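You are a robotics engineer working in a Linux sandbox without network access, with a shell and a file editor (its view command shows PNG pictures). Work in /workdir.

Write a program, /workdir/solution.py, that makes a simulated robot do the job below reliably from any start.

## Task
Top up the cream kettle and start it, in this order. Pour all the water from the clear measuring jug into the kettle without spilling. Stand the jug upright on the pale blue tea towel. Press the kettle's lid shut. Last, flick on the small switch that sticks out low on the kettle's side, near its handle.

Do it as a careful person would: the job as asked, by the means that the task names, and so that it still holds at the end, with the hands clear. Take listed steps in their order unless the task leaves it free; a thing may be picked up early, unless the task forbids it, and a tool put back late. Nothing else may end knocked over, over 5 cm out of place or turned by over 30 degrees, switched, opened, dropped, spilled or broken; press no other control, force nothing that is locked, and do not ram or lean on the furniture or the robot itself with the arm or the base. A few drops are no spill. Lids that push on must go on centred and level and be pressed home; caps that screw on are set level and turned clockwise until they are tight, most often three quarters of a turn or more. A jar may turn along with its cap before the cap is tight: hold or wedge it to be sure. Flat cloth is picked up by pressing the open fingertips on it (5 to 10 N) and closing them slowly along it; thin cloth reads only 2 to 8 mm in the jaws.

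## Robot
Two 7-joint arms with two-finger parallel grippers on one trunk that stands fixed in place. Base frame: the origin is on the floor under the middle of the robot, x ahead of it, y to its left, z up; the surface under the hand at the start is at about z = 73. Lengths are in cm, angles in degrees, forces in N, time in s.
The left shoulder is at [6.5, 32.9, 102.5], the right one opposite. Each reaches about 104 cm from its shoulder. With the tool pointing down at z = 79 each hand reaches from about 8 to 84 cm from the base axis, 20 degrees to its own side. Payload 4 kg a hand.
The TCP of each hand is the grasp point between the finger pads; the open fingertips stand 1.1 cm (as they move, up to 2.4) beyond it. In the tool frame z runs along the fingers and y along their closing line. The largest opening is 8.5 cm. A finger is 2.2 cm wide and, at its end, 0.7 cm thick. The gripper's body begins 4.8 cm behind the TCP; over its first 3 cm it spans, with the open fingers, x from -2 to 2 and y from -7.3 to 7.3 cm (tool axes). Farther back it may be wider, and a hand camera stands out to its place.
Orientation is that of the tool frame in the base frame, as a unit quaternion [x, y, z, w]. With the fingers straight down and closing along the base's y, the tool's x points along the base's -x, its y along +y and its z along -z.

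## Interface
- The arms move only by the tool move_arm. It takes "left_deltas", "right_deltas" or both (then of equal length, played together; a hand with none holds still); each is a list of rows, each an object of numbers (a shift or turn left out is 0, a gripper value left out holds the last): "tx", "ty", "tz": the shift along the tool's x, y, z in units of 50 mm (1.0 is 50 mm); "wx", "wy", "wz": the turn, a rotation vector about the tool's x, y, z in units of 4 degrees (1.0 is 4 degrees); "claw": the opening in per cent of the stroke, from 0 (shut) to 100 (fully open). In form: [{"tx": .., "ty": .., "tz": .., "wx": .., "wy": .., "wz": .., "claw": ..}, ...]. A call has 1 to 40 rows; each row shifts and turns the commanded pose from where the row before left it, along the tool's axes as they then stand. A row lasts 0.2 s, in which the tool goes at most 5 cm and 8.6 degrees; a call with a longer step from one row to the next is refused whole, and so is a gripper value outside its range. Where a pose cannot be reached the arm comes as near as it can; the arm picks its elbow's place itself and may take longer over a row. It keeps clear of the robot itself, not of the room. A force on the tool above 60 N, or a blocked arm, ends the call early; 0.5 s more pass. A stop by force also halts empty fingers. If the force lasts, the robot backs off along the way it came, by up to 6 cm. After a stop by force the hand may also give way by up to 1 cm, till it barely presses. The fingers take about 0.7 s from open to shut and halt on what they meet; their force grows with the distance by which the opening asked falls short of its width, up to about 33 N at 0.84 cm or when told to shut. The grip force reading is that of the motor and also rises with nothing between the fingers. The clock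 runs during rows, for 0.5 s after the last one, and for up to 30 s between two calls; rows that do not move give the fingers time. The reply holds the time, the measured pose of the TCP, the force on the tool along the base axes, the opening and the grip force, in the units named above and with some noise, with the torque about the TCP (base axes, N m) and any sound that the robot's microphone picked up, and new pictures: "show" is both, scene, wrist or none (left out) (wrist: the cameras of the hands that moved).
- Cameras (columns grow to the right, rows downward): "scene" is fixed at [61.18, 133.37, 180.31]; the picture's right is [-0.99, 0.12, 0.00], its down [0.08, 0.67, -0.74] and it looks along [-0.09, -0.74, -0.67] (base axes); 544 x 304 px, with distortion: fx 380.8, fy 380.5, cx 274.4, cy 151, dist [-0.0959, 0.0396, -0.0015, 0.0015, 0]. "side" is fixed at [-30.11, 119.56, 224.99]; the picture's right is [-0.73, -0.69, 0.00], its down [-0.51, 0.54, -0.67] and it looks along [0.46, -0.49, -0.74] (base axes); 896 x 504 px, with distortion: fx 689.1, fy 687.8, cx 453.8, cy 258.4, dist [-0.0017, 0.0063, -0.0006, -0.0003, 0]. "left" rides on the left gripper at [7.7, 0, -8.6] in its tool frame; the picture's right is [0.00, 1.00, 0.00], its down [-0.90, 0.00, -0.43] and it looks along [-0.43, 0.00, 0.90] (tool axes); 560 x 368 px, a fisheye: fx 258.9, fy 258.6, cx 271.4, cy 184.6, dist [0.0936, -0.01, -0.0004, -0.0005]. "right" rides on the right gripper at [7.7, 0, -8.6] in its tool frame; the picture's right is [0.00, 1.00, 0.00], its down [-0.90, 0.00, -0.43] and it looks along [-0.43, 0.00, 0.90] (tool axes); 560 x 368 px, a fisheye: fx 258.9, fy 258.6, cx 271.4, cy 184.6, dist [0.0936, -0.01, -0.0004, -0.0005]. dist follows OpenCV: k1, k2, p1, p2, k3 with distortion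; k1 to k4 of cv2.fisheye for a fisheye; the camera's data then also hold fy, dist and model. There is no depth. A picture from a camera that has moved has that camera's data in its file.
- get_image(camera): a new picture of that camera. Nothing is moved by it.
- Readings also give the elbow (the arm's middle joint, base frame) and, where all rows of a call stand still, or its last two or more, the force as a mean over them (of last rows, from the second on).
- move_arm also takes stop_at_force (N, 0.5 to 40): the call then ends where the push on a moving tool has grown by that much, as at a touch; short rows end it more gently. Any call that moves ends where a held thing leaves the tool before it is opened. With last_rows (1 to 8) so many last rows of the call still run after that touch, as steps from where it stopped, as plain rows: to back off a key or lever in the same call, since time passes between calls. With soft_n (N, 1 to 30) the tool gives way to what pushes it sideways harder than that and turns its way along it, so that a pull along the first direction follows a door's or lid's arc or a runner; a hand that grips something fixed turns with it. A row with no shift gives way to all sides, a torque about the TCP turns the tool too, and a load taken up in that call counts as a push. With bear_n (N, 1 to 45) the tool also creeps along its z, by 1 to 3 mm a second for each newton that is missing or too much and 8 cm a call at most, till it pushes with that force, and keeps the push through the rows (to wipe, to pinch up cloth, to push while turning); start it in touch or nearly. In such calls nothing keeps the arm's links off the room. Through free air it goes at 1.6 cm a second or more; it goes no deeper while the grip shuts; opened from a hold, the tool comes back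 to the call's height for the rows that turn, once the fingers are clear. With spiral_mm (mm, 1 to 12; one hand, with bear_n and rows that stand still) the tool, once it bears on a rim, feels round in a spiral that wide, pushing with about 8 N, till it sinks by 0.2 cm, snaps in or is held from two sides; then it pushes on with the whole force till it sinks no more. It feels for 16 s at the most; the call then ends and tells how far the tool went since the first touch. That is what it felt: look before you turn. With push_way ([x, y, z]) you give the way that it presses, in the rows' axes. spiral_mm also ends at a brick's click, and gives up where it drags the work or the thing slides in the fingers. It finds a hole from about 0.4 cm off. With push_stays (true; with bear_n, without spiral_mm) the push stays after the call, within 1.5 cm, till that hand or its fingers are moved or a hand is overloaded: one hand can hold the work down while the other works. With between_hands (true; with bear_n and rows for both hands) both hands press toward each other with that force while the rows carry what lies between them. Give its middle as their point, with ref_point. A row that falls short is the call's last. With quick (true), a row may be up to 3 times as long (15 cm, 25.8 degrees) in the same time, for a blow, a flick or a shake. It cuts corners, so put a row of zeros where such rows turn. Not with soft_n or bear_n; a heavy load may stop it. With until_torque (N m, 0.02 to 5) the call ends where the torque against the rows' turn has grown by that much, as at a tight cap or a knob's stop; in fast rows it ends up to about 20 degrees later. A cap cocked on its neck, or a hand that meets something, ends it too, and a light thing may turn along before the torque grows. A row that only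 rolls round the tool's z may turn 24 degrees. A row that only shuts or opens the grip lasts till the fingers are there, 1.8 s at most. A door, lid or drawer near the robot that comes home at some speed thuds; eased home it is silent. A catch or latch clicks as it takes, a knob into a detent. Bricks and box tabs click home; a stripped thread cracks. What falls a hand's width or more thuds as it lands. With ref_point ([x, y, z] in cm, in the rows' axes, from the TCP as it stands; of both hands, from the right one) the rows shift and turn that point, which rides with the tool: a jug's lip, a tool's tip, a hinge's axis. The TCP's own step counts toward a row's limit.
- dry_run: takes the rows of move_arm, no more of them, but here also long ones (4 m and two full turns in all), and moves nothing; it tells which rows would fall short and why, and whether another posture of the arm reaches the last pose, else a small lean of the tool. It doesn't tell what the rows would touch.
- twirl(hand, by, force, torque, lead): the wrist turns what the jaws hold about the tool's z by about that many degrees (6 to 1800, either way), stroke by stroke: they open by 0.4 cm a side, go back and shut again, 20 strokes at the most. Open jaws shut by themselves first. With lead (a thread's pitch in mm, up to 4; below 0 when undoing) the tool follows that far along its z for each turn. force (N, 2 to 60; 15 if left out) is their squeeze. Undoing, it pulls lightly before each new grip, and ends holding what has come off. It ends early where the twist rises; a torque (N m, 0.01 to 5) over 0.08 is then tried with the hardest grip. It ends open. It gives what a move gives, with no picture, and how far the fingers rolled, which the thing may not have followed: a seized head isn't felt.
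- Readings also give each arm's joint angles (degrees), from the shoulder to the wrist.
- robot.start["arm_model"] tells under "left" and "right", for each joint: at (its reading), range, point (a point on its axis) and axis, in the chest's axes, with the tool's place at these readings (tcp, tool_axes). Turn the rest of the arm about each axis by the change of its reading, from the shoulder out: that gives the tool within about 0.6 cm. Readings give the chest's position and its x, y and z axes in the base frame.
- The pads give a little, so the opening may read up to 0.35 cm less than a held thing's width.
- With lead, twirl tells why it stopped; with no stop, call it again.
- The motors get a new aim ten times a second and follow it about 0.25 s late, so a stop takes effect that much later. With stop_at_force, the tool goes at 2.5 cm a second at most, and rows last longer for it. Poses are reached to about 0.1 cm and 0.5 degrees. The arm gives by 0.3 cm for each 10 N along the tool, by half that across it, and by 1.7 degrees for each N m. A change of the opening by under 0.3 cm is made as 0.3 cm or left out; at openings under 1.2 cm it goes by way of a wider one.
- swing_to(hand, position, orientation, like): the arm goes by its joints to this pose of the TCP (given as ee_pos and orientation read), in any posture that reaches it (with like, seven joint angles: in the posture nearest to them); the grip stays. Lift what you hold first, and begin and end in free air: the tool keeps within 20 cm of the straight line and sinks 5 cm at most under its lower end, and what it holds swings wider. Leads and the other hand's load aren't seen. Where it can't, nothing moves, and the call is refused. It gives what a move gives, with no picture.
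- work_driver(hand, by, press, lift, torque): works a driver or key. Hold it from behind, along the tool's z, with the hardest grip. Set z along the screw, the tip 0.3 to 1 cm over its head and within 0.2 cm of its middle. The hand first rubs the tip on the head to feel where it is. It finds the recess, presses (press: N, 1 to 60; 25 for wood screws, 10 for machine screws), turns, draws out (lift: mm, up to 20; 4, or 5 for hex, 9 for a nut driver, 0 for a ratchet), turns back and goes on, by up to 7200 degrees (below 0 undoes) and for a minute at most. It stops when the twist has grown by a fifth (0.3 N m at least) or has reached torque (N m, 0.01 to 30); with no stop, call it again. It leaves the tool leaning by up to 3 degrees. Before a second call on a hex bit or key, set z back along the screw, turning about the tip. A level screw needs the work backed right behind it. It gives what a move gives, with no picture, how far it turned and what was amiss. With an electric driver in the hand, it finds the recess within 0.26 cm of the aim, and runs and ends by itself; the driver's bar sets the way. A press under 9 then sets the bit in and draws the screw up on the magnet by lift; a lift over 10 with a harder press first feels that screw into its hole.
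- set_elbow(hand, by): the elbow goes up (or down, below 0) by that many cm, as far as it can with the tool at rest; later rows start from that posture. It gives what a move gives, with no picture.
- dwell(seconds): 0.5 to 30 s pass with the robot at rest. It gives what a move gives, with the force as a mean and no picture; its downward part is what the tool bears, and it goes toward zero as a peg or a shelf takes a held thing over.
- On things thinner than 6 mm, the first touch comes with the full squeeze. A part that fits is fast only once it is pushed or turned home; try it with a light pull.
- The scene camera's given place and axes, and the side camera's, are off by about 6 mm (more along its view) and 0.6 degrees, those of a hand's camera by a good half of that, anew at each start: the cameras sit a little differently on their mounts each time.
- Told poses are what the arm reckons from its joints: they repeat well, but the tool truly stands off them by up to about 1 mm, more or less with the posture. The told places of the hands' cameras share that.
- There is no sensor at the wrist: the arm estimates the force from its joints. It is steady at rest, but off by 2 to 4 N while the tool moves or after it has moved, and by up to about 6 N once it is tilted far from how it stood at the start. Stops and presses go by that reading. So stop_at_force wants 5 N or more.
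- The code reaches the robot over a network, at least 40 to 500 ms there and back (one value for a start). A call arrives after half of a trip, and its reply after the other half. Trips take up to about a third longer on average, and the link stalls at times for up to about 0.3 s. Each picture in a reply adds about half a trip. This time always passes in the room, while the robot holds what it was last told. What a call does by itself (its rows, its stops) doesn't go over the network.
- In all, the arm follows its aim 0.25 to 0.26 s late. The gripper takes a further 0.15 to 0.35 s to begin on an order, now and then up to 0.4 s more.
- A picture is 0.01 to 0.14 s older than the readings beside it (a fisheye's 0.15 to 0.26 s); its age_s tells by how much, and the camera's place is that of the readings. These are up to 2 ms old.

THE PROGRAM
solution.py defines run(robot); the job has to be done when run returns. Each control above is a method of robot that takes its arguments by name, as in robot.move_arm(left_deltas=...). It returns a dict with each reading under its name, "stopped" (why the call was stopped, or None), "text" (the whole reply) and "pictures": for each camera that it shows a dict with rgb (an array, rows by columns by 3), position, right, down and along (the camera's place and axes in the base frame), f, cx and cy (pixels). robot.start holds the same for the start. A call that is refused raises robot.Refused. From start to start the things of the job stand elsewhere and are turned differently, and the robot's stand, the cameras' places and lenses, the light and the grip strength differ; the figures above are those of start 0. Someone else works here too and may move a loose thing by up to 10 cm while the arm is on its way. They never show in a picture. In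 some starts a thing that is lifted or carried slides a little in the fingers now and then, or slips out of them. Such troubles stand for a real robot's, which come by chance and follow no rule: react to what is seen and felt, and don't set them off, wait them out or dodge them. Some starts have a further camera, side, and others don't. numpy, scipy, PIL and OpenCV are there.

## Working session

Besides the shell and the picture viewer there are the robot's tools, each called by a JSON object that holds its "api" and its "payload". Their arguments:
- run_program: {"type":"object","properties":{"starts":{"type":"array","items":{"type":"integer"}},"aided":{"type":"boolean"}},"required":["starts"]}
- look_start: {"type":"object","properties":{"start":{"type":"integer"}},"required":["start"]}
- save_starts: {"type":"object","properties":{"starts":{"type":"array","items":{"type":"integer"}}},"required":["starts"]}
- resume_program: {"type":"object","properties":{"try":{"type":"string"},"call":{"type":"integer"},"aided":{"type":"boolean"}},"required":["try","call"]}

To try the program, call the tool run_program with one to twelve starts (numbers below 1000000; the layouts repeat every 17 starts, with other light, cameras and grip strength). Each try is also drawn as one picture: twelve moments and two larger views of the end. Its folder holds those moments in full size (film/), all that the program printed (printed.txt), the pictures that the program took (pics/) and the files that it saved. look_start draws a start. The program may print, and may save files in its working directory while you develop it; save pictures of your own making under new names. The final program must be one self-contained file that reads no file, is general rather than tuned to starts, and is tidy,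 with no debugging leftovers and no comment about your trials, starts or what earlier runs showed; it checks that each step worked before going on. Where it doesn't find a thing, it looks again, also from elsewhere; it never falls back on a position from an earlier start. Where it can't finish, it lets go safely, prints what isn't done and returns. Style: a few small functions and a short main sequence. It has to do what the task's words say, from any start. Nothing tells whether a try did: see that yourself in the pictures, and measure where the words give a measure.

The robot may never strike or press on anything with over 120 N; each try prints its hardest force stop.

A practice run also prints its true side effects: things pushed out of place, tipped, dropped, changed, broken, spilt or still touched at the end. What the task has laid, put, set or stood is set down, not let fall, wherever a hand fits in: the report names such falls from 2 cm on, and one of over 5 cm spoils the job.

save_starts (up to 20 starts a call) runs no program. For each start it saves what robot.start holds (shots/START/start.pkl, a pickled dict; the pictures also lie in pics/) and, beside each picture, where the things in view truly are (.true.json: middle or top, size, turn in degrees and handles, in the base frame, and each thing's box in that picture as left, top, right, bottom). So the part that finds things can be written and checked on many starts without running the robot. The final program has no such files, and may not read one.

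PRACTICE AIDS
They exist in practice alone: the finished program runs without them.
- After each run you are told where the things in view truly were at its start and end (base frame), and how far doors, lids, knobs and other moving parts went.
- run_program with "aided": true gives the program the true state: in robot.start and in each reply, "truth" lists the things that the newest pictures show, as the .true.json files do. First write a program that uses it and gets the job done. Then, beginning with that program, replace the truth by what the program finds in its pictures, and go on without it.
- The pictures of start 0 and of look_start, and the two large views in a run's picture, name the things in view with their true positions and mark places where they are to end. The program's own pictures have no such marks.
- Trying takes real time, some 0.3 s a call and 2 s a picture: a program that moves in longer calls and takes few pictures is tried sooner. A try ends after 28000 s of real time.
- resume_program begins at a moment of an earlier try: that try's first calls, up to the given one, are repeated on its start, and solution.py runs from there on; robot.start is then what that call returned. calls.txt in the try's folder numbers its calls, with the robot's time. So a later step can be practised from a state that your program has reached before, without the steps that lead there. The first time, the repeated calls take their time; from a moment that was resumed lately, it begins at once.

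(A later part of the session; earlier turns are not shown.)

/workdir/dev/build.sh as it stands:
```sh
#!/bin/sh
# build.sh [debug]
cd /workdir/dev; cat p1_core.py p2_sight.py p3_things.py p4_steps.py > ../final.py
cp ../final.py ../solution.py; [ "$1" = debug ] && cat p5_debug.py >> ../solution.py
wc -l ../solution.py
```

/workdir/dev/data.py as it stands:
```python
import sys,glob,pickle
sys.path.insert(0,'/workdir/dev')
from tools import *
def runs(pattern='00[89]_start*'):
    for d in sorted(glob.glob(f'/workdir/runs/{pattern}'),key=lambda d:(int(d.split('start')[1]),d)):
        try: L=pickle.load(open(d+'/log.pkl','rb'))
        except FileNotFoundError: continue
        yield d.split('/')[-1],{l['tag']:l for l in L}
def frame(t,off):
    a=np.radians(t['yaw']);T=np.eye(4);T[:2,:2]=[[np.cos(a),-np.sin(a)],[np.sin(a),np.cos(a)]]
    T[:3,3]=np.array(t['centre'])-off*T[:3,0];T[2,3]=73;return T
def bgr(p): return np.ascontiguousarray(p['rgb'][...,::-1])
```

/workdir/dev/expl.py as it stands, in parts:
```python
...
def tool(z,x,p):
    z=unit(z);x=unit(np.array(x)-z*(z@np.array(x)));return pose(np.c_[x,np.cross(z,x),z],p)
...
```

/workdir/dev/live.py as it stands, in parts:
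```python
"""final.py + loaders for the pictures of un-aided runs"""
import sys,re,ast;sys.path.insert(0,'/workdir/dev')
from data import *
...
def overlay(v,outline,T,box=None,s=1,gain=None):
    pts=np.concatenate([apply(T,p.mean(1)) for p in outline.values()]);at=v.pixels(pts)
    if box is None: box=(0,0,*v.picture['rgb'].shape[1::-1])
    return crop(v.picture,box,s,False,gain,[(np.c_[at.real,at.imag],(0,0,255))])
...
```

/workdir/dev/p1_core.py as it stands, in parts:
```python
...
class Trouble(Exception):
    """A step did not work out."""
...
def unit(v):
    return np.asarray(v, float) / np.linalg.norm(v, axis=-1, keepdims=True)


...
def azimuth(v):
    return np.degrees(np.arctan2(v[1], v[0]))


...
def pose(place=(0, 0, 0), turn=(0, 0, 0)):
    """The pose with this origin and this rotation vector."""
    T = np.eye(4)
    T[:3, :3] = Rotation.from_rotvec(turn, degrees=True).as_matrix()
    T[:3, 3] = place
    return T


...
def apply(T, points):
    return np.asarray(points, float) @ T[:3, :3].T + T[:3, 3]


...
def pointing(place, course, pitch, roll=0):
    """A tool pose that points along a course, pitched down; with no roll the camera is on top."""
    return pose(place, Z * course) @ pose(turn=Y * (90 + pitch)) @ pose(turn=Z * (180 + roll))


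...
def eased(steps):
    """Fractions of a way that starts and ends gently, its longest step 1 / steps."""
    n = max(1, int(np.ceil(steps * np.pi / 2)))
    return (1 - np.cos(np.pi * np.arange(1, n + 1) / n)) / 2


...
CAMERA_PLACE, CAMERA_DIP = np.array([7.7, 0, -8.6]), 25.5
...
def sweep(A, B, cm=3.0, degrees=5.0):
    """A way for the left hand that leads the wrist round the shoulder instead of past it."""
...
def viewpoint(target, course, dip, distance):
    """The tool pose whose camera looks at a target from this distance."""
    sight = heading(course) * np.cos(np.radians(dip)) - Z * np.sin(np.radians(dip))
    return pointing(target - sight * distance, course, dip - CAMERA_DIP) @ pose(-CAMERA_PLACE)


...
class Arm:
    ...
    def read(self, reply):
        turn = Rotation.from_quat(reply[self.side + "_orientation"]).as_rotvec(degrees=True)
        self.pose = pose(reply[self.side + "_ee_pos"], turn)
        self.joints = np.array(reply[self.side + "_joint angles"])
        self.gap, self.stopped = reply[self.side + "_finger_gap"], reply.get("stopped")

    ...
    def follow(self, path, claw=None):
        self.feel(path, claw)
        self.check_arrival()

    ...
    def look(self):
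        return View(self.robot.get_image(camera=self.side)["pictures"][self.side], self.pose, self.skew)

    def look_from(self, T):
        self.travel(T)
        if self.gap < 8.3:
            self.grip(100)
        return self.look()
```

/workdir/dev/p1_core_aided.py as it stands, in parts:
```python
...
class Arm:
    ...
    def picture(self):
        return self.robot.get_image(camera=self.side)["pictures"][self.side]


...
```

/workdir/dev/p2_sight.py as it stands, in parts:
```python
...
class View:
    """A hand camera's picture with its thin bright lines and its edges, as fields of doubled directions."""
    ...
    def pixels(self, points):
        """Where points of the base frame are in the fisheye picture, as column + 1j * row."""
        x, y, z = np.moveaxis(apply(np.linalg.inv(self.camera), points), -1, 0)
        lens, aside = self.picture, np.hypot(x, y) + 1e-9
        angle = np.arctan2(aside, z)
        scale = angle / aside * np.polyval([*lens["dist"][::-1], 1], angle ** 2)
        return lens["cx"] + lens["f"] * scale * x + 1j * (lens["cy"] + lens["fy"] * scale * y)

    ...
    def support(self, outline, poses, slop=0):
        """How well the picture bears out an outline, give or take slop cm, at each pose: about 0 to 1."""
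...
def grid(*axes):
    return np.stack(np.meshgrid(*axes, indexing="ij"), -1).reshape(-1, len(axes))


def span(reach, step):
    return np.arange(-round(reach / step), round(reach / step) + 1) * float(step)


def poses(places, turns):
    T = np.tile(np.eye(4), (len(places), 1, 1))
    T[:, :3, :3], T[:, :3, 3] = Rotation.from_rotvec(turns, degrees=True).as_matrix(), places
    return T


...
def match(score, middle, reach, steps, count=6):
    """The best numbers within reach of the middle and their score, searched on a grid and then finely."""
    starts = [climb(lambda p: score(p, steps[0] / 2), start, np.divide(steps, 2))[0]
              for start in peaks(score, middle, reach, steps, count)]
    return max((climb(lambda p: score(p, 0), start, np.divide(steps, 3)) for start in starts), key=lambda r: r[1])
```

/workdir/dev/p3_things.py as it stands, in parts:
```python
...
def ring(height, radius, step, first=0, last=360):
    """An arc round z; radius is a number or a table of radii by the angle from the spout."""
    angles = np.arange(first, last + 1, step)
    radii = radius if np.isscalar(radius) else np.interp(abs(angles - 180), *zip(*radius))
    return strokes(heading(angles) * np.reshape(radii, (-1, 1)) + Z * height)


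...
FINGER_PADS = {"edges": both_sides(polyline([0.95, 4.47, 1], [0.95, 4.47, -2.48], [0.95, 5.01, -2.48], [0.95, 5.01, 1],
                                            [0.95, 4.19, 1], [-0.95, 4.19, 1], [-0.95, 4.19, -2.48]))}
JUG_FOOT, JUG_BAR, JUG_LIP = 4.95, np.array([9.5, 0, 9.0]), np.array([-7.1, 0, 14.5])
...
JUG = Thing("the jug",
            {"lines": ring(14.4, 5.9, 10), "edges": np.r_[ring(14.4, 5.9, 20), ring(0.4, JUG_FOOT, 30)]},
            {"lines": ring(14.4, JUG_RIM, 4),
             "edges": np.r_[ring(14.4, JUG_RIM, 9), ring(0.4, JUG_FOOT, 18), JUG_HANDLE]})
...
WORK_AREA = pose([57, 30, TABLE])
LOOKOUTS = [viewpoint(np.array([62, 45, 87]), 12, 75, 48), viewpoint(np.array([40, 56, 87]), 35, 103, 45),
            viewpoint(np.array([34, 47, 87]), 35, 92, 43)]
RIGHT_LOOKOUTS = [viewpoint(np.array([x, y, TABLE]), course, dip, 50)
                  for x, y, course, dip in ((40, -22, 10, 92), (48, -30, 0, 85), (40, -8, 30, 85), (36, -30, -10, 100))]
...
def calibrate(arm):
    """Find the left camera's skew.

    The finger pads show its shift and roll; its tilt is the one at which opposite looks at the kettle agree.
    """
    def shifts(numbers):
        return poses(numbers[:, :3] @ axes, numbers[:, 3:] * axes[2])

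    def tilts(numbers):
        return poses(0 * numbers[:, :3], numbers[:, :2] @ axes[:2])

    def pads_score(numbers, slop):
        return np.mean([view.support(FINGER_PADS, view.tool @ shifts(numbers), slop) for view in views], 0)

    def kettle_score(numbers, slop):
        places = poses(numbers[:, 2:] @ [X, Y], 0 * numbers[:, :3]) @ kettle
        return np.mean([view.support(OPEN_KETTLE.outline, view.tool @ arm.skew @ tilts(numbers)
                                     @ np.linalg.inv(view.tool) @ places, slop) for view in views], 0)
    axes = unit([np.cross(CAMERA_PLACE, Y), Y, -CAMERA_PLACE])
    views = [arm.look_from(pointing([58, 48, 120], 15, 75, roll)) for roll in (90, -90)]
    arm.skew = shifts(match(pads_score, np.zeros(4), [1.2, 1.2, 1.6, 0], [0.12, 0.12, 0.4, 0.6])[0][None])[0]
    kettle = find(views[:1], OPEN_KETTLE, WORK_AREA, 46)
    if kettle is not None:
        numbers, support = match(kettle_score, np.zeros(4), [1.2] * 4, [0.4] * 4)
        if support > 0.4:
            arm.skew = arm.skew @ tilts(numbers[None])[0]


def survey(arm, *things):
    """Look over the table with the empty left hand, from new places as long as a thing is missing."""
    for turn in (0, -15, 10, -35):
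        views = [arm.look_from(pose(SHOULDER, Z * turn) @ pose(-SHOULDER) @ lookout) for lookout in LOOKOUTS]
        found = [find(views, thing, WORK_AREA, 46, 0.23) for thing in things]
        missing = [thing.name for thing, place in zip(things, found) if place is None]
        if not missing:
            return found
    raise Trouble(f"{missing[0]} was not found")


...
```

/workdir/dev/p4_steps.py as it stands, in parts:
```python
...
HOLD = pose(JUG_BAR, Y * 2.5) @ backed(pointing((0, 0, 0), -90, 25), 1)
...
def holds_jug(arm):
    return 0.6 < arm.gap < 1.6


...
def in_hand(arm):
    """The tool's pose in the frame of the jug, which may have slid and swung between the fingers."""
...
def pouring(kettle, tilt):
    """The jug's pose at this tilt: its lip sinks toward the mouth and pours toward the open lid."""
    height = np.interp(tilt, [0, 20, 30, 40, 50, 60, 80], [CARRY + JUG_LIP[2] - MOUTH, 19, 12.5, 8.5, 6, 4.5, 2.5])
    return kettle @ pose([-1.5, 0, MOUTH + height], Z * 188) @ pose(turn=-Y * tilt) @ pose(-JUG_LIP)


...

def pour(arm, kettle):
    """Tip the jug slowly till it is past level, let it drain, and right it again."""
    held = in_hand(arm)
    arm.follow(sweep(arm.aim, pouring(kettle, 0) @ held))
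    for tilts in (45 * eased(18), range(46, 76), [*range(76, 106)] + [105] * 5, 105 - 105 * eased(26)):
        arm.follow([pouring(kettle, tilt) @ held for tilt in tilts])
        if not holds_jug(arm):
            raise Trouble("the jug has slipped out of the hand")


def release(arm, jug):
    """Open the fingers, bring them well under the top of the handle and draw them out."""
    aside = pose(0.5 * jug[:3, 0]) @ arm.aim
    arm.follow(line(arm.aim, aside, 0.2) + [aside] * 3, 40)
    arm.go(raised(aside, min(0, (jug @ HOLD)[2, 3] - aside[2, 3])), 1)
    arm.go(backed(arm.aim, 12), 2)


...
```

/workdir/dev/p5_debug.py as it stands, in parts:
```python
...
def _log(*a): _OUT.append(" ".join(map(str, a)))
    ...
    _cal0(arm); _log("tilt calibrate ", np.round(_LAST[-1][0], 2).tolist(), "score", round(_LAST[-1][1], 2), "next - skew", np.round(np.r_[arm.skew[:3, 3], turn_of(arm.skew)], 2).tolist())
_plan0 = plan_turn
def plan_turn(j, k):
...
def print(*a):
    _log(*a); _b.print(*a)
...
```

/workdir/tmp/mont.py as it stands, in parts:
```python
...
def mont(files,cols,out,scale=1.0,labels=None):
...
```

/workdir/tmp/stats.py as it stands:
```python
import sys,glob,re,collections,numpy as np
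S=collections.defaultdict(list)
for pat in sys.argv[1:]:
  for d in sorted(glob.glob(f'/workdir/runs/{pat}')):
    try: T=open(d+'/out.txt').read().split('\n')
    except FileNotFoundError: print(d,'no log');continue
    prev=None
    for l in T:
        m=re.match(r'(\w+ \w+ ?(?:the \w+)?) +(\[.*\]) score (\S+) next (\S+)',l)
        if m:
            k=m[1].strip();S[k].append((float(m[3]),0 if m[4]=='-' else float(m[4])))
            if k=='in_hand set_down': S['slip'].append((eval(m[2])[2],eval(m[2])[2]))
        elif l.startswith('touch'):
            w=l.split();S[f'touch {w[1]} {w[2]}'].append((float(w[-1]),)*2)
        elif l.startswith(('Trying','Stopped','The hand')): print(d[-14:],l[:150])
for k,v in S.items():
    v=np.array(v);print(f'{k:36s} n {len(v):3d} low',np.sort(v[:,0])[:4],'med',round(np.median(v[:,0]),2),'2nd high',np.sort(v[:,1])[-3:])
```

View /workdir/tmp/m.png

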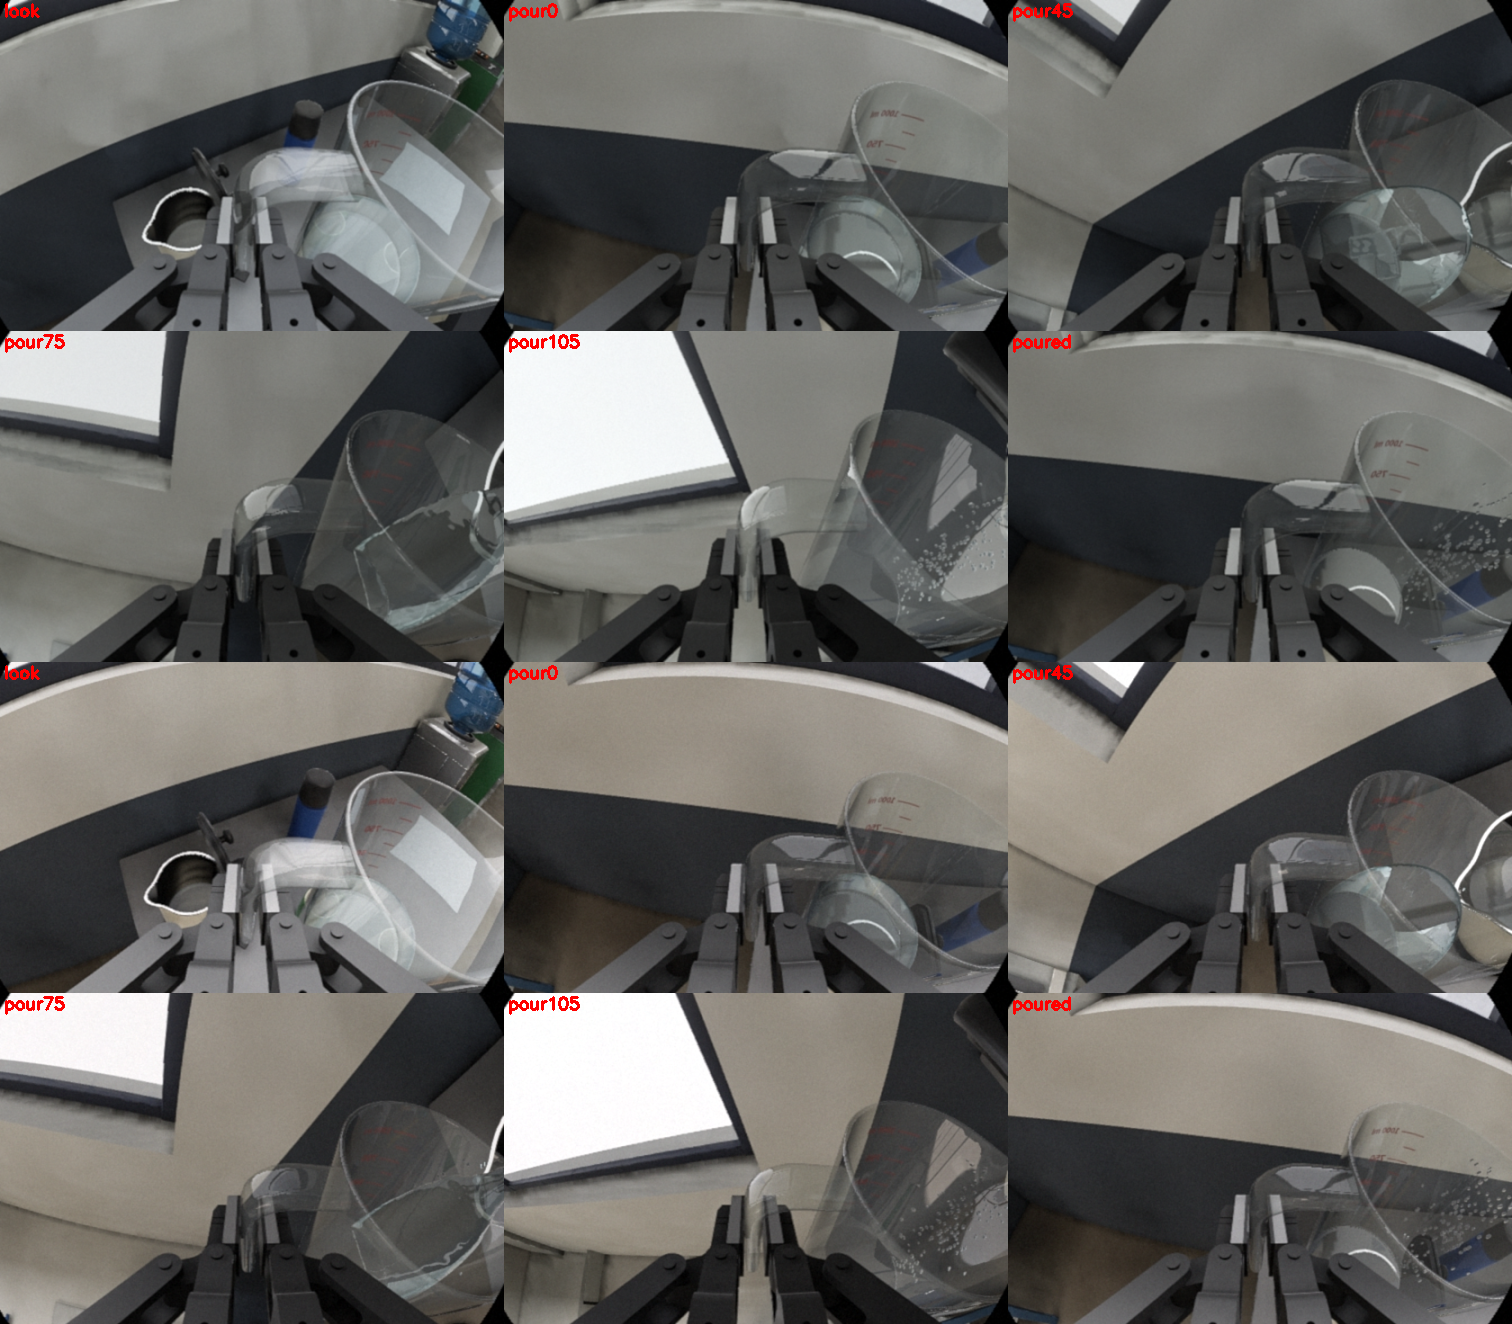

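```bash
cd /workdir && cat > tmp/t4.py <<'E'
import sys;sys.path.insert(0,'/workdir/dev')
from live import *
def slid(n): return poses(JUG_BAR+n[:,:2]@[Y,Z],n[:,2:]*X)@pose(-JUG_BAR)
def held(v):
    jug=v.tool@np.linalg.inv(HOLD)
    n,s=match(lambda p,slop:v.support(JUG.outline,jug@slid(p),slop),np.array([0,-.8,10]),[1.5,1.8,22],[.3,.3,2])
    return jug@slid(n[None])[0],n,s
H=np.arange(2,8,.1)
def level(v,J,a=(170,320)):
    s=[v.support({'edges':ring(0,4.72+h*.066,5,*a)},pose(apply(J,Z*h),Z*azimuth(J[:,0]))[None])[0] for h in H];return f'{H[np.argmax(s)]:.1f}:{max(s):.2f}'
def tint(v,J):
    def at(P):
        p=v.pixels(apply(J,P));c=v.picture['rgb'][np.clip(p.imag.astype(int),0,367),np.clip(p.real.astype(int),0,559)].astype(float);return np.median(np.log((c[:,1]+c[:,2]+2)/(2*c[:,0]+2)))
    return round(100*(at(grid(span(2,.2)-1,span(1.4,.2)-2,[1.5]))-at(grid(span(2,.2),[-5.2],span(2,.2)+7))),1)
for i,(n,L) in enumerate(runs()):
    if 'poured' not in L: continue
    ax_=unit([np.cross(CAMERA_PLACE,Y),Y,-CAMERA_PLACE]);vs=[View(L[t]['pic'],L[t]['tool'],np.eye(4)) for t in('over1','over2')]
    sh=lambda p:poses(p[:,:3]@ax_,p[:,3:]*ax_[2])
    sk=sh(match(lambda p,s:np.mean([w.support(FINGER_PADS,w.tool@sh(p),s) for w in vs],0),np.zeros(4),[1.2,1.2,1.6,0],[.12,.12,.4,.6])[0][None])[0]
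    print(n,end=' ')
    for tag in('look','pour0','poured','half'):
        v=View(L[tag]['pic'],L[tag]['tool'],sk);J,p,s=held(v)
        print('|',tag,f'{p[2]:3.0f} {s:.2f}',level(v,J),tint(v,J),end=' ')
    print()
E
python3 tmp/t4.py
```

```text
008_start0 | look   2 0.41 3.8:0.30 1.5 | pour0   2 0.26 4.1:0.49 4.2 | poured   1 0.26 4.1:0.26 1.7 | half   1 0.41 4.0:0.26 4.5 
008_start1 | look   1 0.42 3.8:0.40 2.2 | pour0   2 0.32 4.1:0.45 3.4 | poured   2 0.35 3.3:0.27 0.8 | half   1 0.45 3.1:0.21 7.9 
008_start2 | look   1 0.49 3.6:0.52 1.6 | pour0   1 0.35 4.3:0.47 4.1 | poured   1 0.35 3.8:0.32 0.7 | half   3 0.47 3.8:0.25 5.8 
008_start3 | look   1 0.42 3.5:0.48 2.9 | pour0   3 0.26 3.8:0.38 8.3 | poured   2 0.28 3.2:0.25 4.3 | half   0 0.42 2.9:0.23 9.4 
008_start4 | look   1 0.46 3.3:0.27 3.4 | pour0   4 0.34 3.8:0.46 3.1 | poured   3 0.35 2.3:0.21 -0.1 | half   8 0.44 3.6:0.27 3.7 
008_start5 | look   0 0.44 3.3:0.42 2.6 | pour0   1 0.26 3.8:0.45 7.9 | poured   0 0.27 3.8:0.30 4.1 | half  -1 0.43 3.6:0.26 8.7 
008_start6 | look   1 0.38 3.6:0.36 1.5 | pour0  -0 0.25 3.6:0.40 7.7 | poured  -0 0.27 2.3:0.24 4.0 | half   3 0.42 2.6:0.22 7.6 
008_start7 | look   0 0.42 3.5:0.63 3.4 | pour0   1 0.32 3.5:0.51 3.4 | poured   1 0.34 4.9:0.25 0.0 | half   0 0.44 4.4:0.28 5.1 
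008_start8 | look   0 0.43 3.4:0.39 2.1 | pour0   0 0.30 3.9:0.48 3.8 | poured   0 0.33 3.8:0.24 0.3 | half  -1 0.45 3.2:0.23 5.5 
009_start10 | look   0 0.41 3.6:0.45 2.0 | pour0   1 0.31 3.5:0.49 5.5 | poured   1 0.31 3.8:0.28 2.0 | half   0 0.43 3.7:0.26 4.5 
009_start11 | look   1 0.44 4.1:0.43 3.7 | pour0   2 0.36 4.1:0.50 3.1 | poured   1 0.39 4.0:0.31 0.5 | half   0 0.43 3.5:0.24 5.7 
009_start12 | look   0 0.53 3.7:0.57 3.7 | pour0  -2 0.33 2.9:0.54 12.5 | poured   2 0.39 3.5:0.26 4.0 | half   5 0.48 3.6:0.31 10.2 
009_start14 | look   1 0.42 3.5:0.49 1.8 | pour0   2 0.29 4.1:0.50 4.8 | poured   1 0.31 4.3:0.29 1.8 | half   0 0.43 3.9:0.20 4.5 
009_start15 | look   0 0.51 3.6:0.59 3.1 | pour0   2 0.33 3.4:0.38 1.5 | poured   1 0.34 3.0:0.31 -1.4 | half  -0 0.51 2.7:0.27 7.7 
009_start16 | look   7 0.47 3.5:0.63 0.6 | pour0   7 0.36 3.6:0.47 6.7 | poured  14 0.32 6.5:0.16 3.3 | half  21 0.51 7.7:0.20 1.7 
```

```bash
cd /workdir && cat > tmp/t4.py <<'E'
import sys;sys.path.insert(0,'/workdir/dev')
from live import *
def tint(v,J):
    p=v.pixels(apply(J,grid(span(1.5,.1)-1.5,span(1.5,.1)-1,[2])));r,g,b=v.picture['rgb'][p.imag.astype(int),p.real.astype(int)].mean(0);return (g+b)/(2*r)
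ims=[]
for i,(n,L) in enumerate(runs()):
    if 'poured' not in L: continue
    a,b=(View(L[t]['pic'],L[t]['tool'],np.eye(4)) for t in('pour0','poured'))
    J=a.tool@np.linalg.inv(HOLD)
    print(n,np.array([100*(tint(a,T)/tint(b,T)-1) for T in(J,J@pose(Y),J@pose(-Y),J@pose(X),J@pose(-X),J@pose(-2.5*Y))]))
    if i%4==0:
        P=grid(span(1.5,.5)-1.5,span(1.5,.5)-1,[2]);ims+=[overlay(v,{'e':np.stack([P,P],1)},J,(280,150,560,368),1.3) for v in(a,b)]
mont(ims,4,'/workdir/tmp/m.png')
E
python3 tmp/t4.py
```

```text
008_start0 [3.55 3.07 3.78 3.49 3.71 3.64]
008_start1 [3.16 2.74 3.18 3.07 3.01 3.45]
008_start2 [3.87 3.49 4.16 3.51 4.15 4.21]
008_start3 [5.18 4.05 6.01 4.56 6.07 7.22]
008_start4 [4.6  4.11 5.68 4.41 4.62 5.6 ]
008_start5 [4.42 3.49 4.92 3.98 5.16 5.8 ]
008_start6 [5.27 3.88 6.12 4.57 6.29 6.44]
008_start7 [3.3  2.79 3.33 3.13 3.18 3.05]
008_start8 [3.39 2.59 3.94 3.24 3.5  4.84]
009_start10 [3.72 3.32 4.11 3.8  3.84 4.6 ]
009_start11 [3.   2.55 3.32 2.96 2.92 3.7 ]
009_start12 [4.75 3.36 6.16 3.89 5.88 7.37]
009_start14 [2.9  2.5  3.07 2.89 2.76 2.62]
009_start15 [3.18 2.88 3.3  3.2  2.94 4.06]
009_start16 [8.71 7.17 8.8  7.54 9.18 7.63]
```

View /workdir/tmp/m.png

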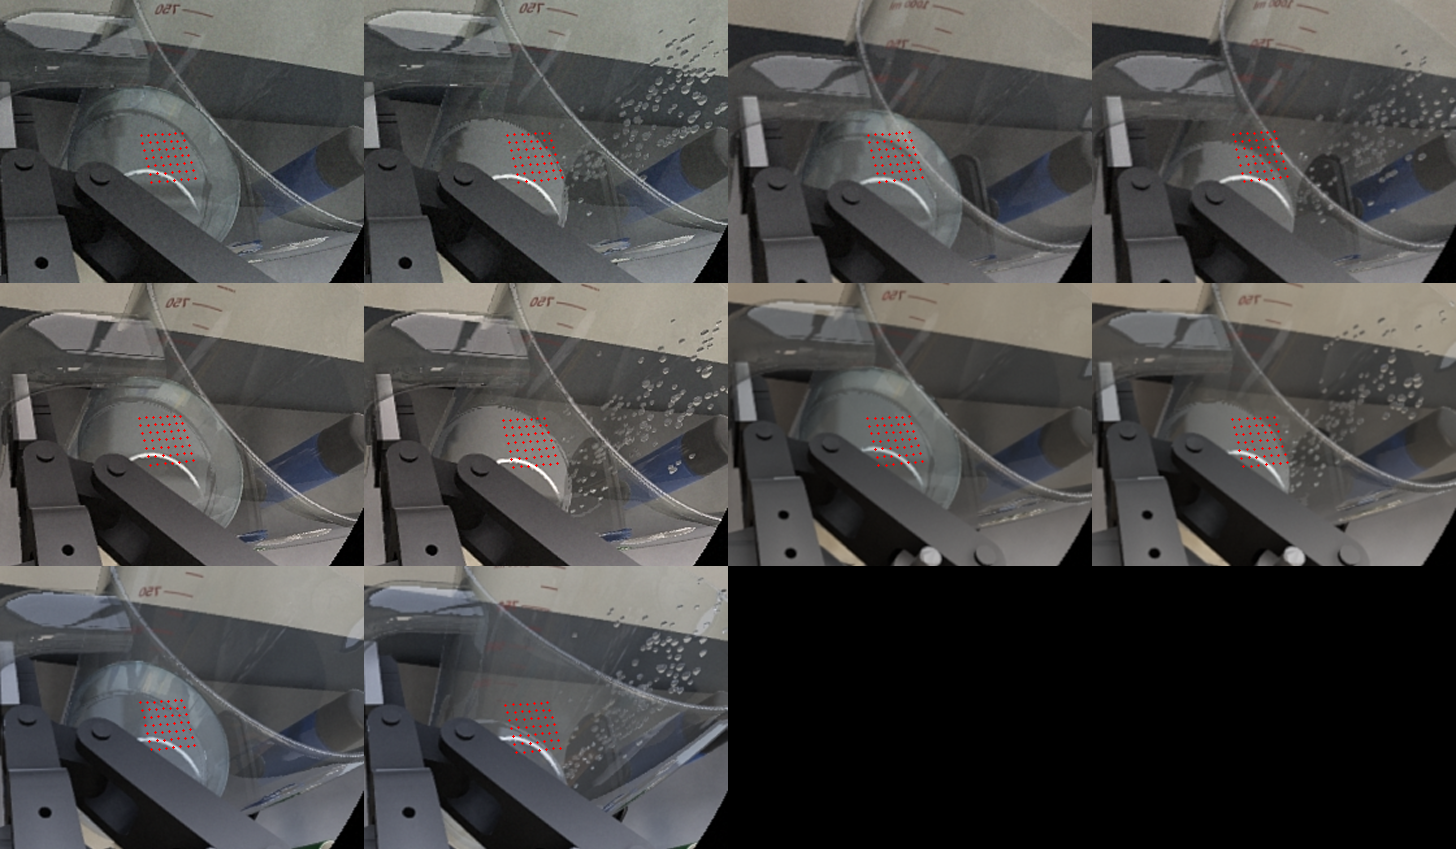

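```bash
cd /workdir && python3 - <<'E'
def sub(f,a,b):
    s=open(f).read();assert s.count(a)==1,(f,a,s.count(a));open(f,'w').write(s.replace(a,b))
f='dev/p3_things.py'
sub(f,'''LOOKOUTS = [viewpoint(np.array([62, 45, 87]), 12, 75, 48), viewpoint(np.array([40, 56, 87]), 35, 103, 45),
            viewpoint(np.array([34, 47, 87]), 35, 92, 43)]
''','''LOOKOUTS = [pointing([58, 48, 120], 15, 75, 90), pointing([58, 48, 120], 15, 75, -90),
            viewpoint(np.array([40, 56, 87]), 35, 103, 45), viewpoint(np.array([34, 47, 87]), 35, 92, 43)]
''')
sub(f,'''    views = [arm.look_from(pointing([58, 48, 120], 15, 75, roll)) for roll in (90, -90)]
''','''    views = [arm.look_from(LOOKOUTS[1]), arm.look_from(LOOKOUTS[0])]
''')
sub(f,'WORK_AREA, 46, 0.23)','WORK_AREA, 46, 0.22)')
f='dev/p4_steps.py'
s=open(f).read()
a=s.index('def pour(arm');b=s.index('def release(')
s=s[:a]+'''def tint(arm):
    """How blue-green the bottom of the jug in the hand looks."""
    view = arm.look()
    at = view.pixels(apply(arm.pose @ np.linalg.inv(HOLD), grid(span(1.5, 0.1) - 1.5, span(2, 0.1) - 0.5, [2])))
    red, green, blue = view.picture["rgb"][at.imag.astype(int), at.real.astype(int)].mean(0)
    return (green + blue) / (2 * red)


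def pour(arm, kettle):
    """Tip the jug slowly till it is past level, let it drain, right it, and see that the water's tint is gone."""
    held = in_hand(arm)
    arm.follow(sweep(arm.aim, pouring(kettle, 0) @ held))
    filled = tint(arm)
    for _ in range(2):
        for tilts in (45 * eased(18), range(46, 76), [*range(76, 106)] + [105] * 5, 105 - 105 * eased(26)):
            arm.follow([pouring(kettle, tilt) @ held for tilt in tilts])
            if not holds_jug(arm):
                raise Trouble("the jug has slipped out of the hand")
        if tint(arm) < 0.994 * filled:
            return
    raise Trouble("the water is still in the jug")


'''+s[b:]
open(f,'w').write(s)
f='dev/p5_debug.py'
s=open(f).read()
s=s.replace('_plan0 =','''_tint0 = tint
def tint(arm):
    r = _tint0(arm); _log("tint", round(100 * r, 2)); return r
_plan0 =''',1)
open(f,'w').write(s)
s=open('tmp/stats.py').read()
s=s.replace("        elif l.startswith('touch'):","""        elif l.startswith('tint'):
            t=float(l.split()[1])
            if prev: S['tint drop'].append((round(100*(1-t/prev),1),)*2)
            prev=prev or t
        elif l.startswith('touch'):""")
open('tmp/stats.py','w').write(s)
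E
dev/build.sh debug
cat > tmp/t4.py <<'E'
import sys;sys.path.insert(0,'/workdir/dev')
from live import *
def tint(v,J):
    p=v.pixels(apply(J,grid(span(1.5, 0.1) - 1.5, span(2, 0.1) - 0.5, [2])));r,g,b=v.picture['rgb'][p.imag.astype(int),p.real.astype(int)].mean(0);return (g+b)/(2*r)
for i,(n,L) in enumerate(runs()):
    if 'poured' not in L: continue
    a,b=(View(L[t]['pic'],L[t]['tool'],np.eye(4)) for t in('pour0','poured'))
    J=a.tool@np.linalg.inv(HOLD)
    print(n,np.array([100*(1-tint(b,T)/tint(a,T)) for T in(J,J@pose(Y),J@pose(-2*Y),J@pose(-4*Y),J@pose(-5.5*Y),J@pose(-12*Y))]))
E
python3 tmp/t4.py
```

```text
836 ../solution.py
008_start0 [3.15 2.9  3.44 3.22 2.13 0.  ]
008_start1 [ 2.77  2.44  3.14  2.83  2.14 -0.4 ]
008_start2 [ 3.51  2.87  3.86  4.22  2.83 -0.29]
008_start3 [ 4.34  3.24  5.72  5.82  3.58 -0.26]
008_start4 [4.12 3.72 5.49 3.94 0.77 0.19]
008_start5 [ 3.62  2.91  4.83  5.65  4.17 -0.5 ]
008_start6 [4.24 3.52 5.61 5.55 2.74 1.42]
008_start7 [ 2.88  2.46  3.05  2.95  2.22 -0.06]
008_start8 [ 2.87  2.43  4.13  3.77  2.25 -0.43]
009_start10 [3.38 3.12 3.91 4.21 2.91 0.02]
009_start11 [ 2.65  2.43  3.27  3.49  2.29 -0.34]
009_start12 [3.78 2.8  6.01 6.93 4.27 1.15]
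009_start14 [2.57 2.29 2.86 2.85 1.96 0.09]
009_start15 [ 2.92  2.71  3.44  3.62  2.59 -0.01]
009_start16 [7.3  5.84 7.67 5.62 4.36 1.89]
```

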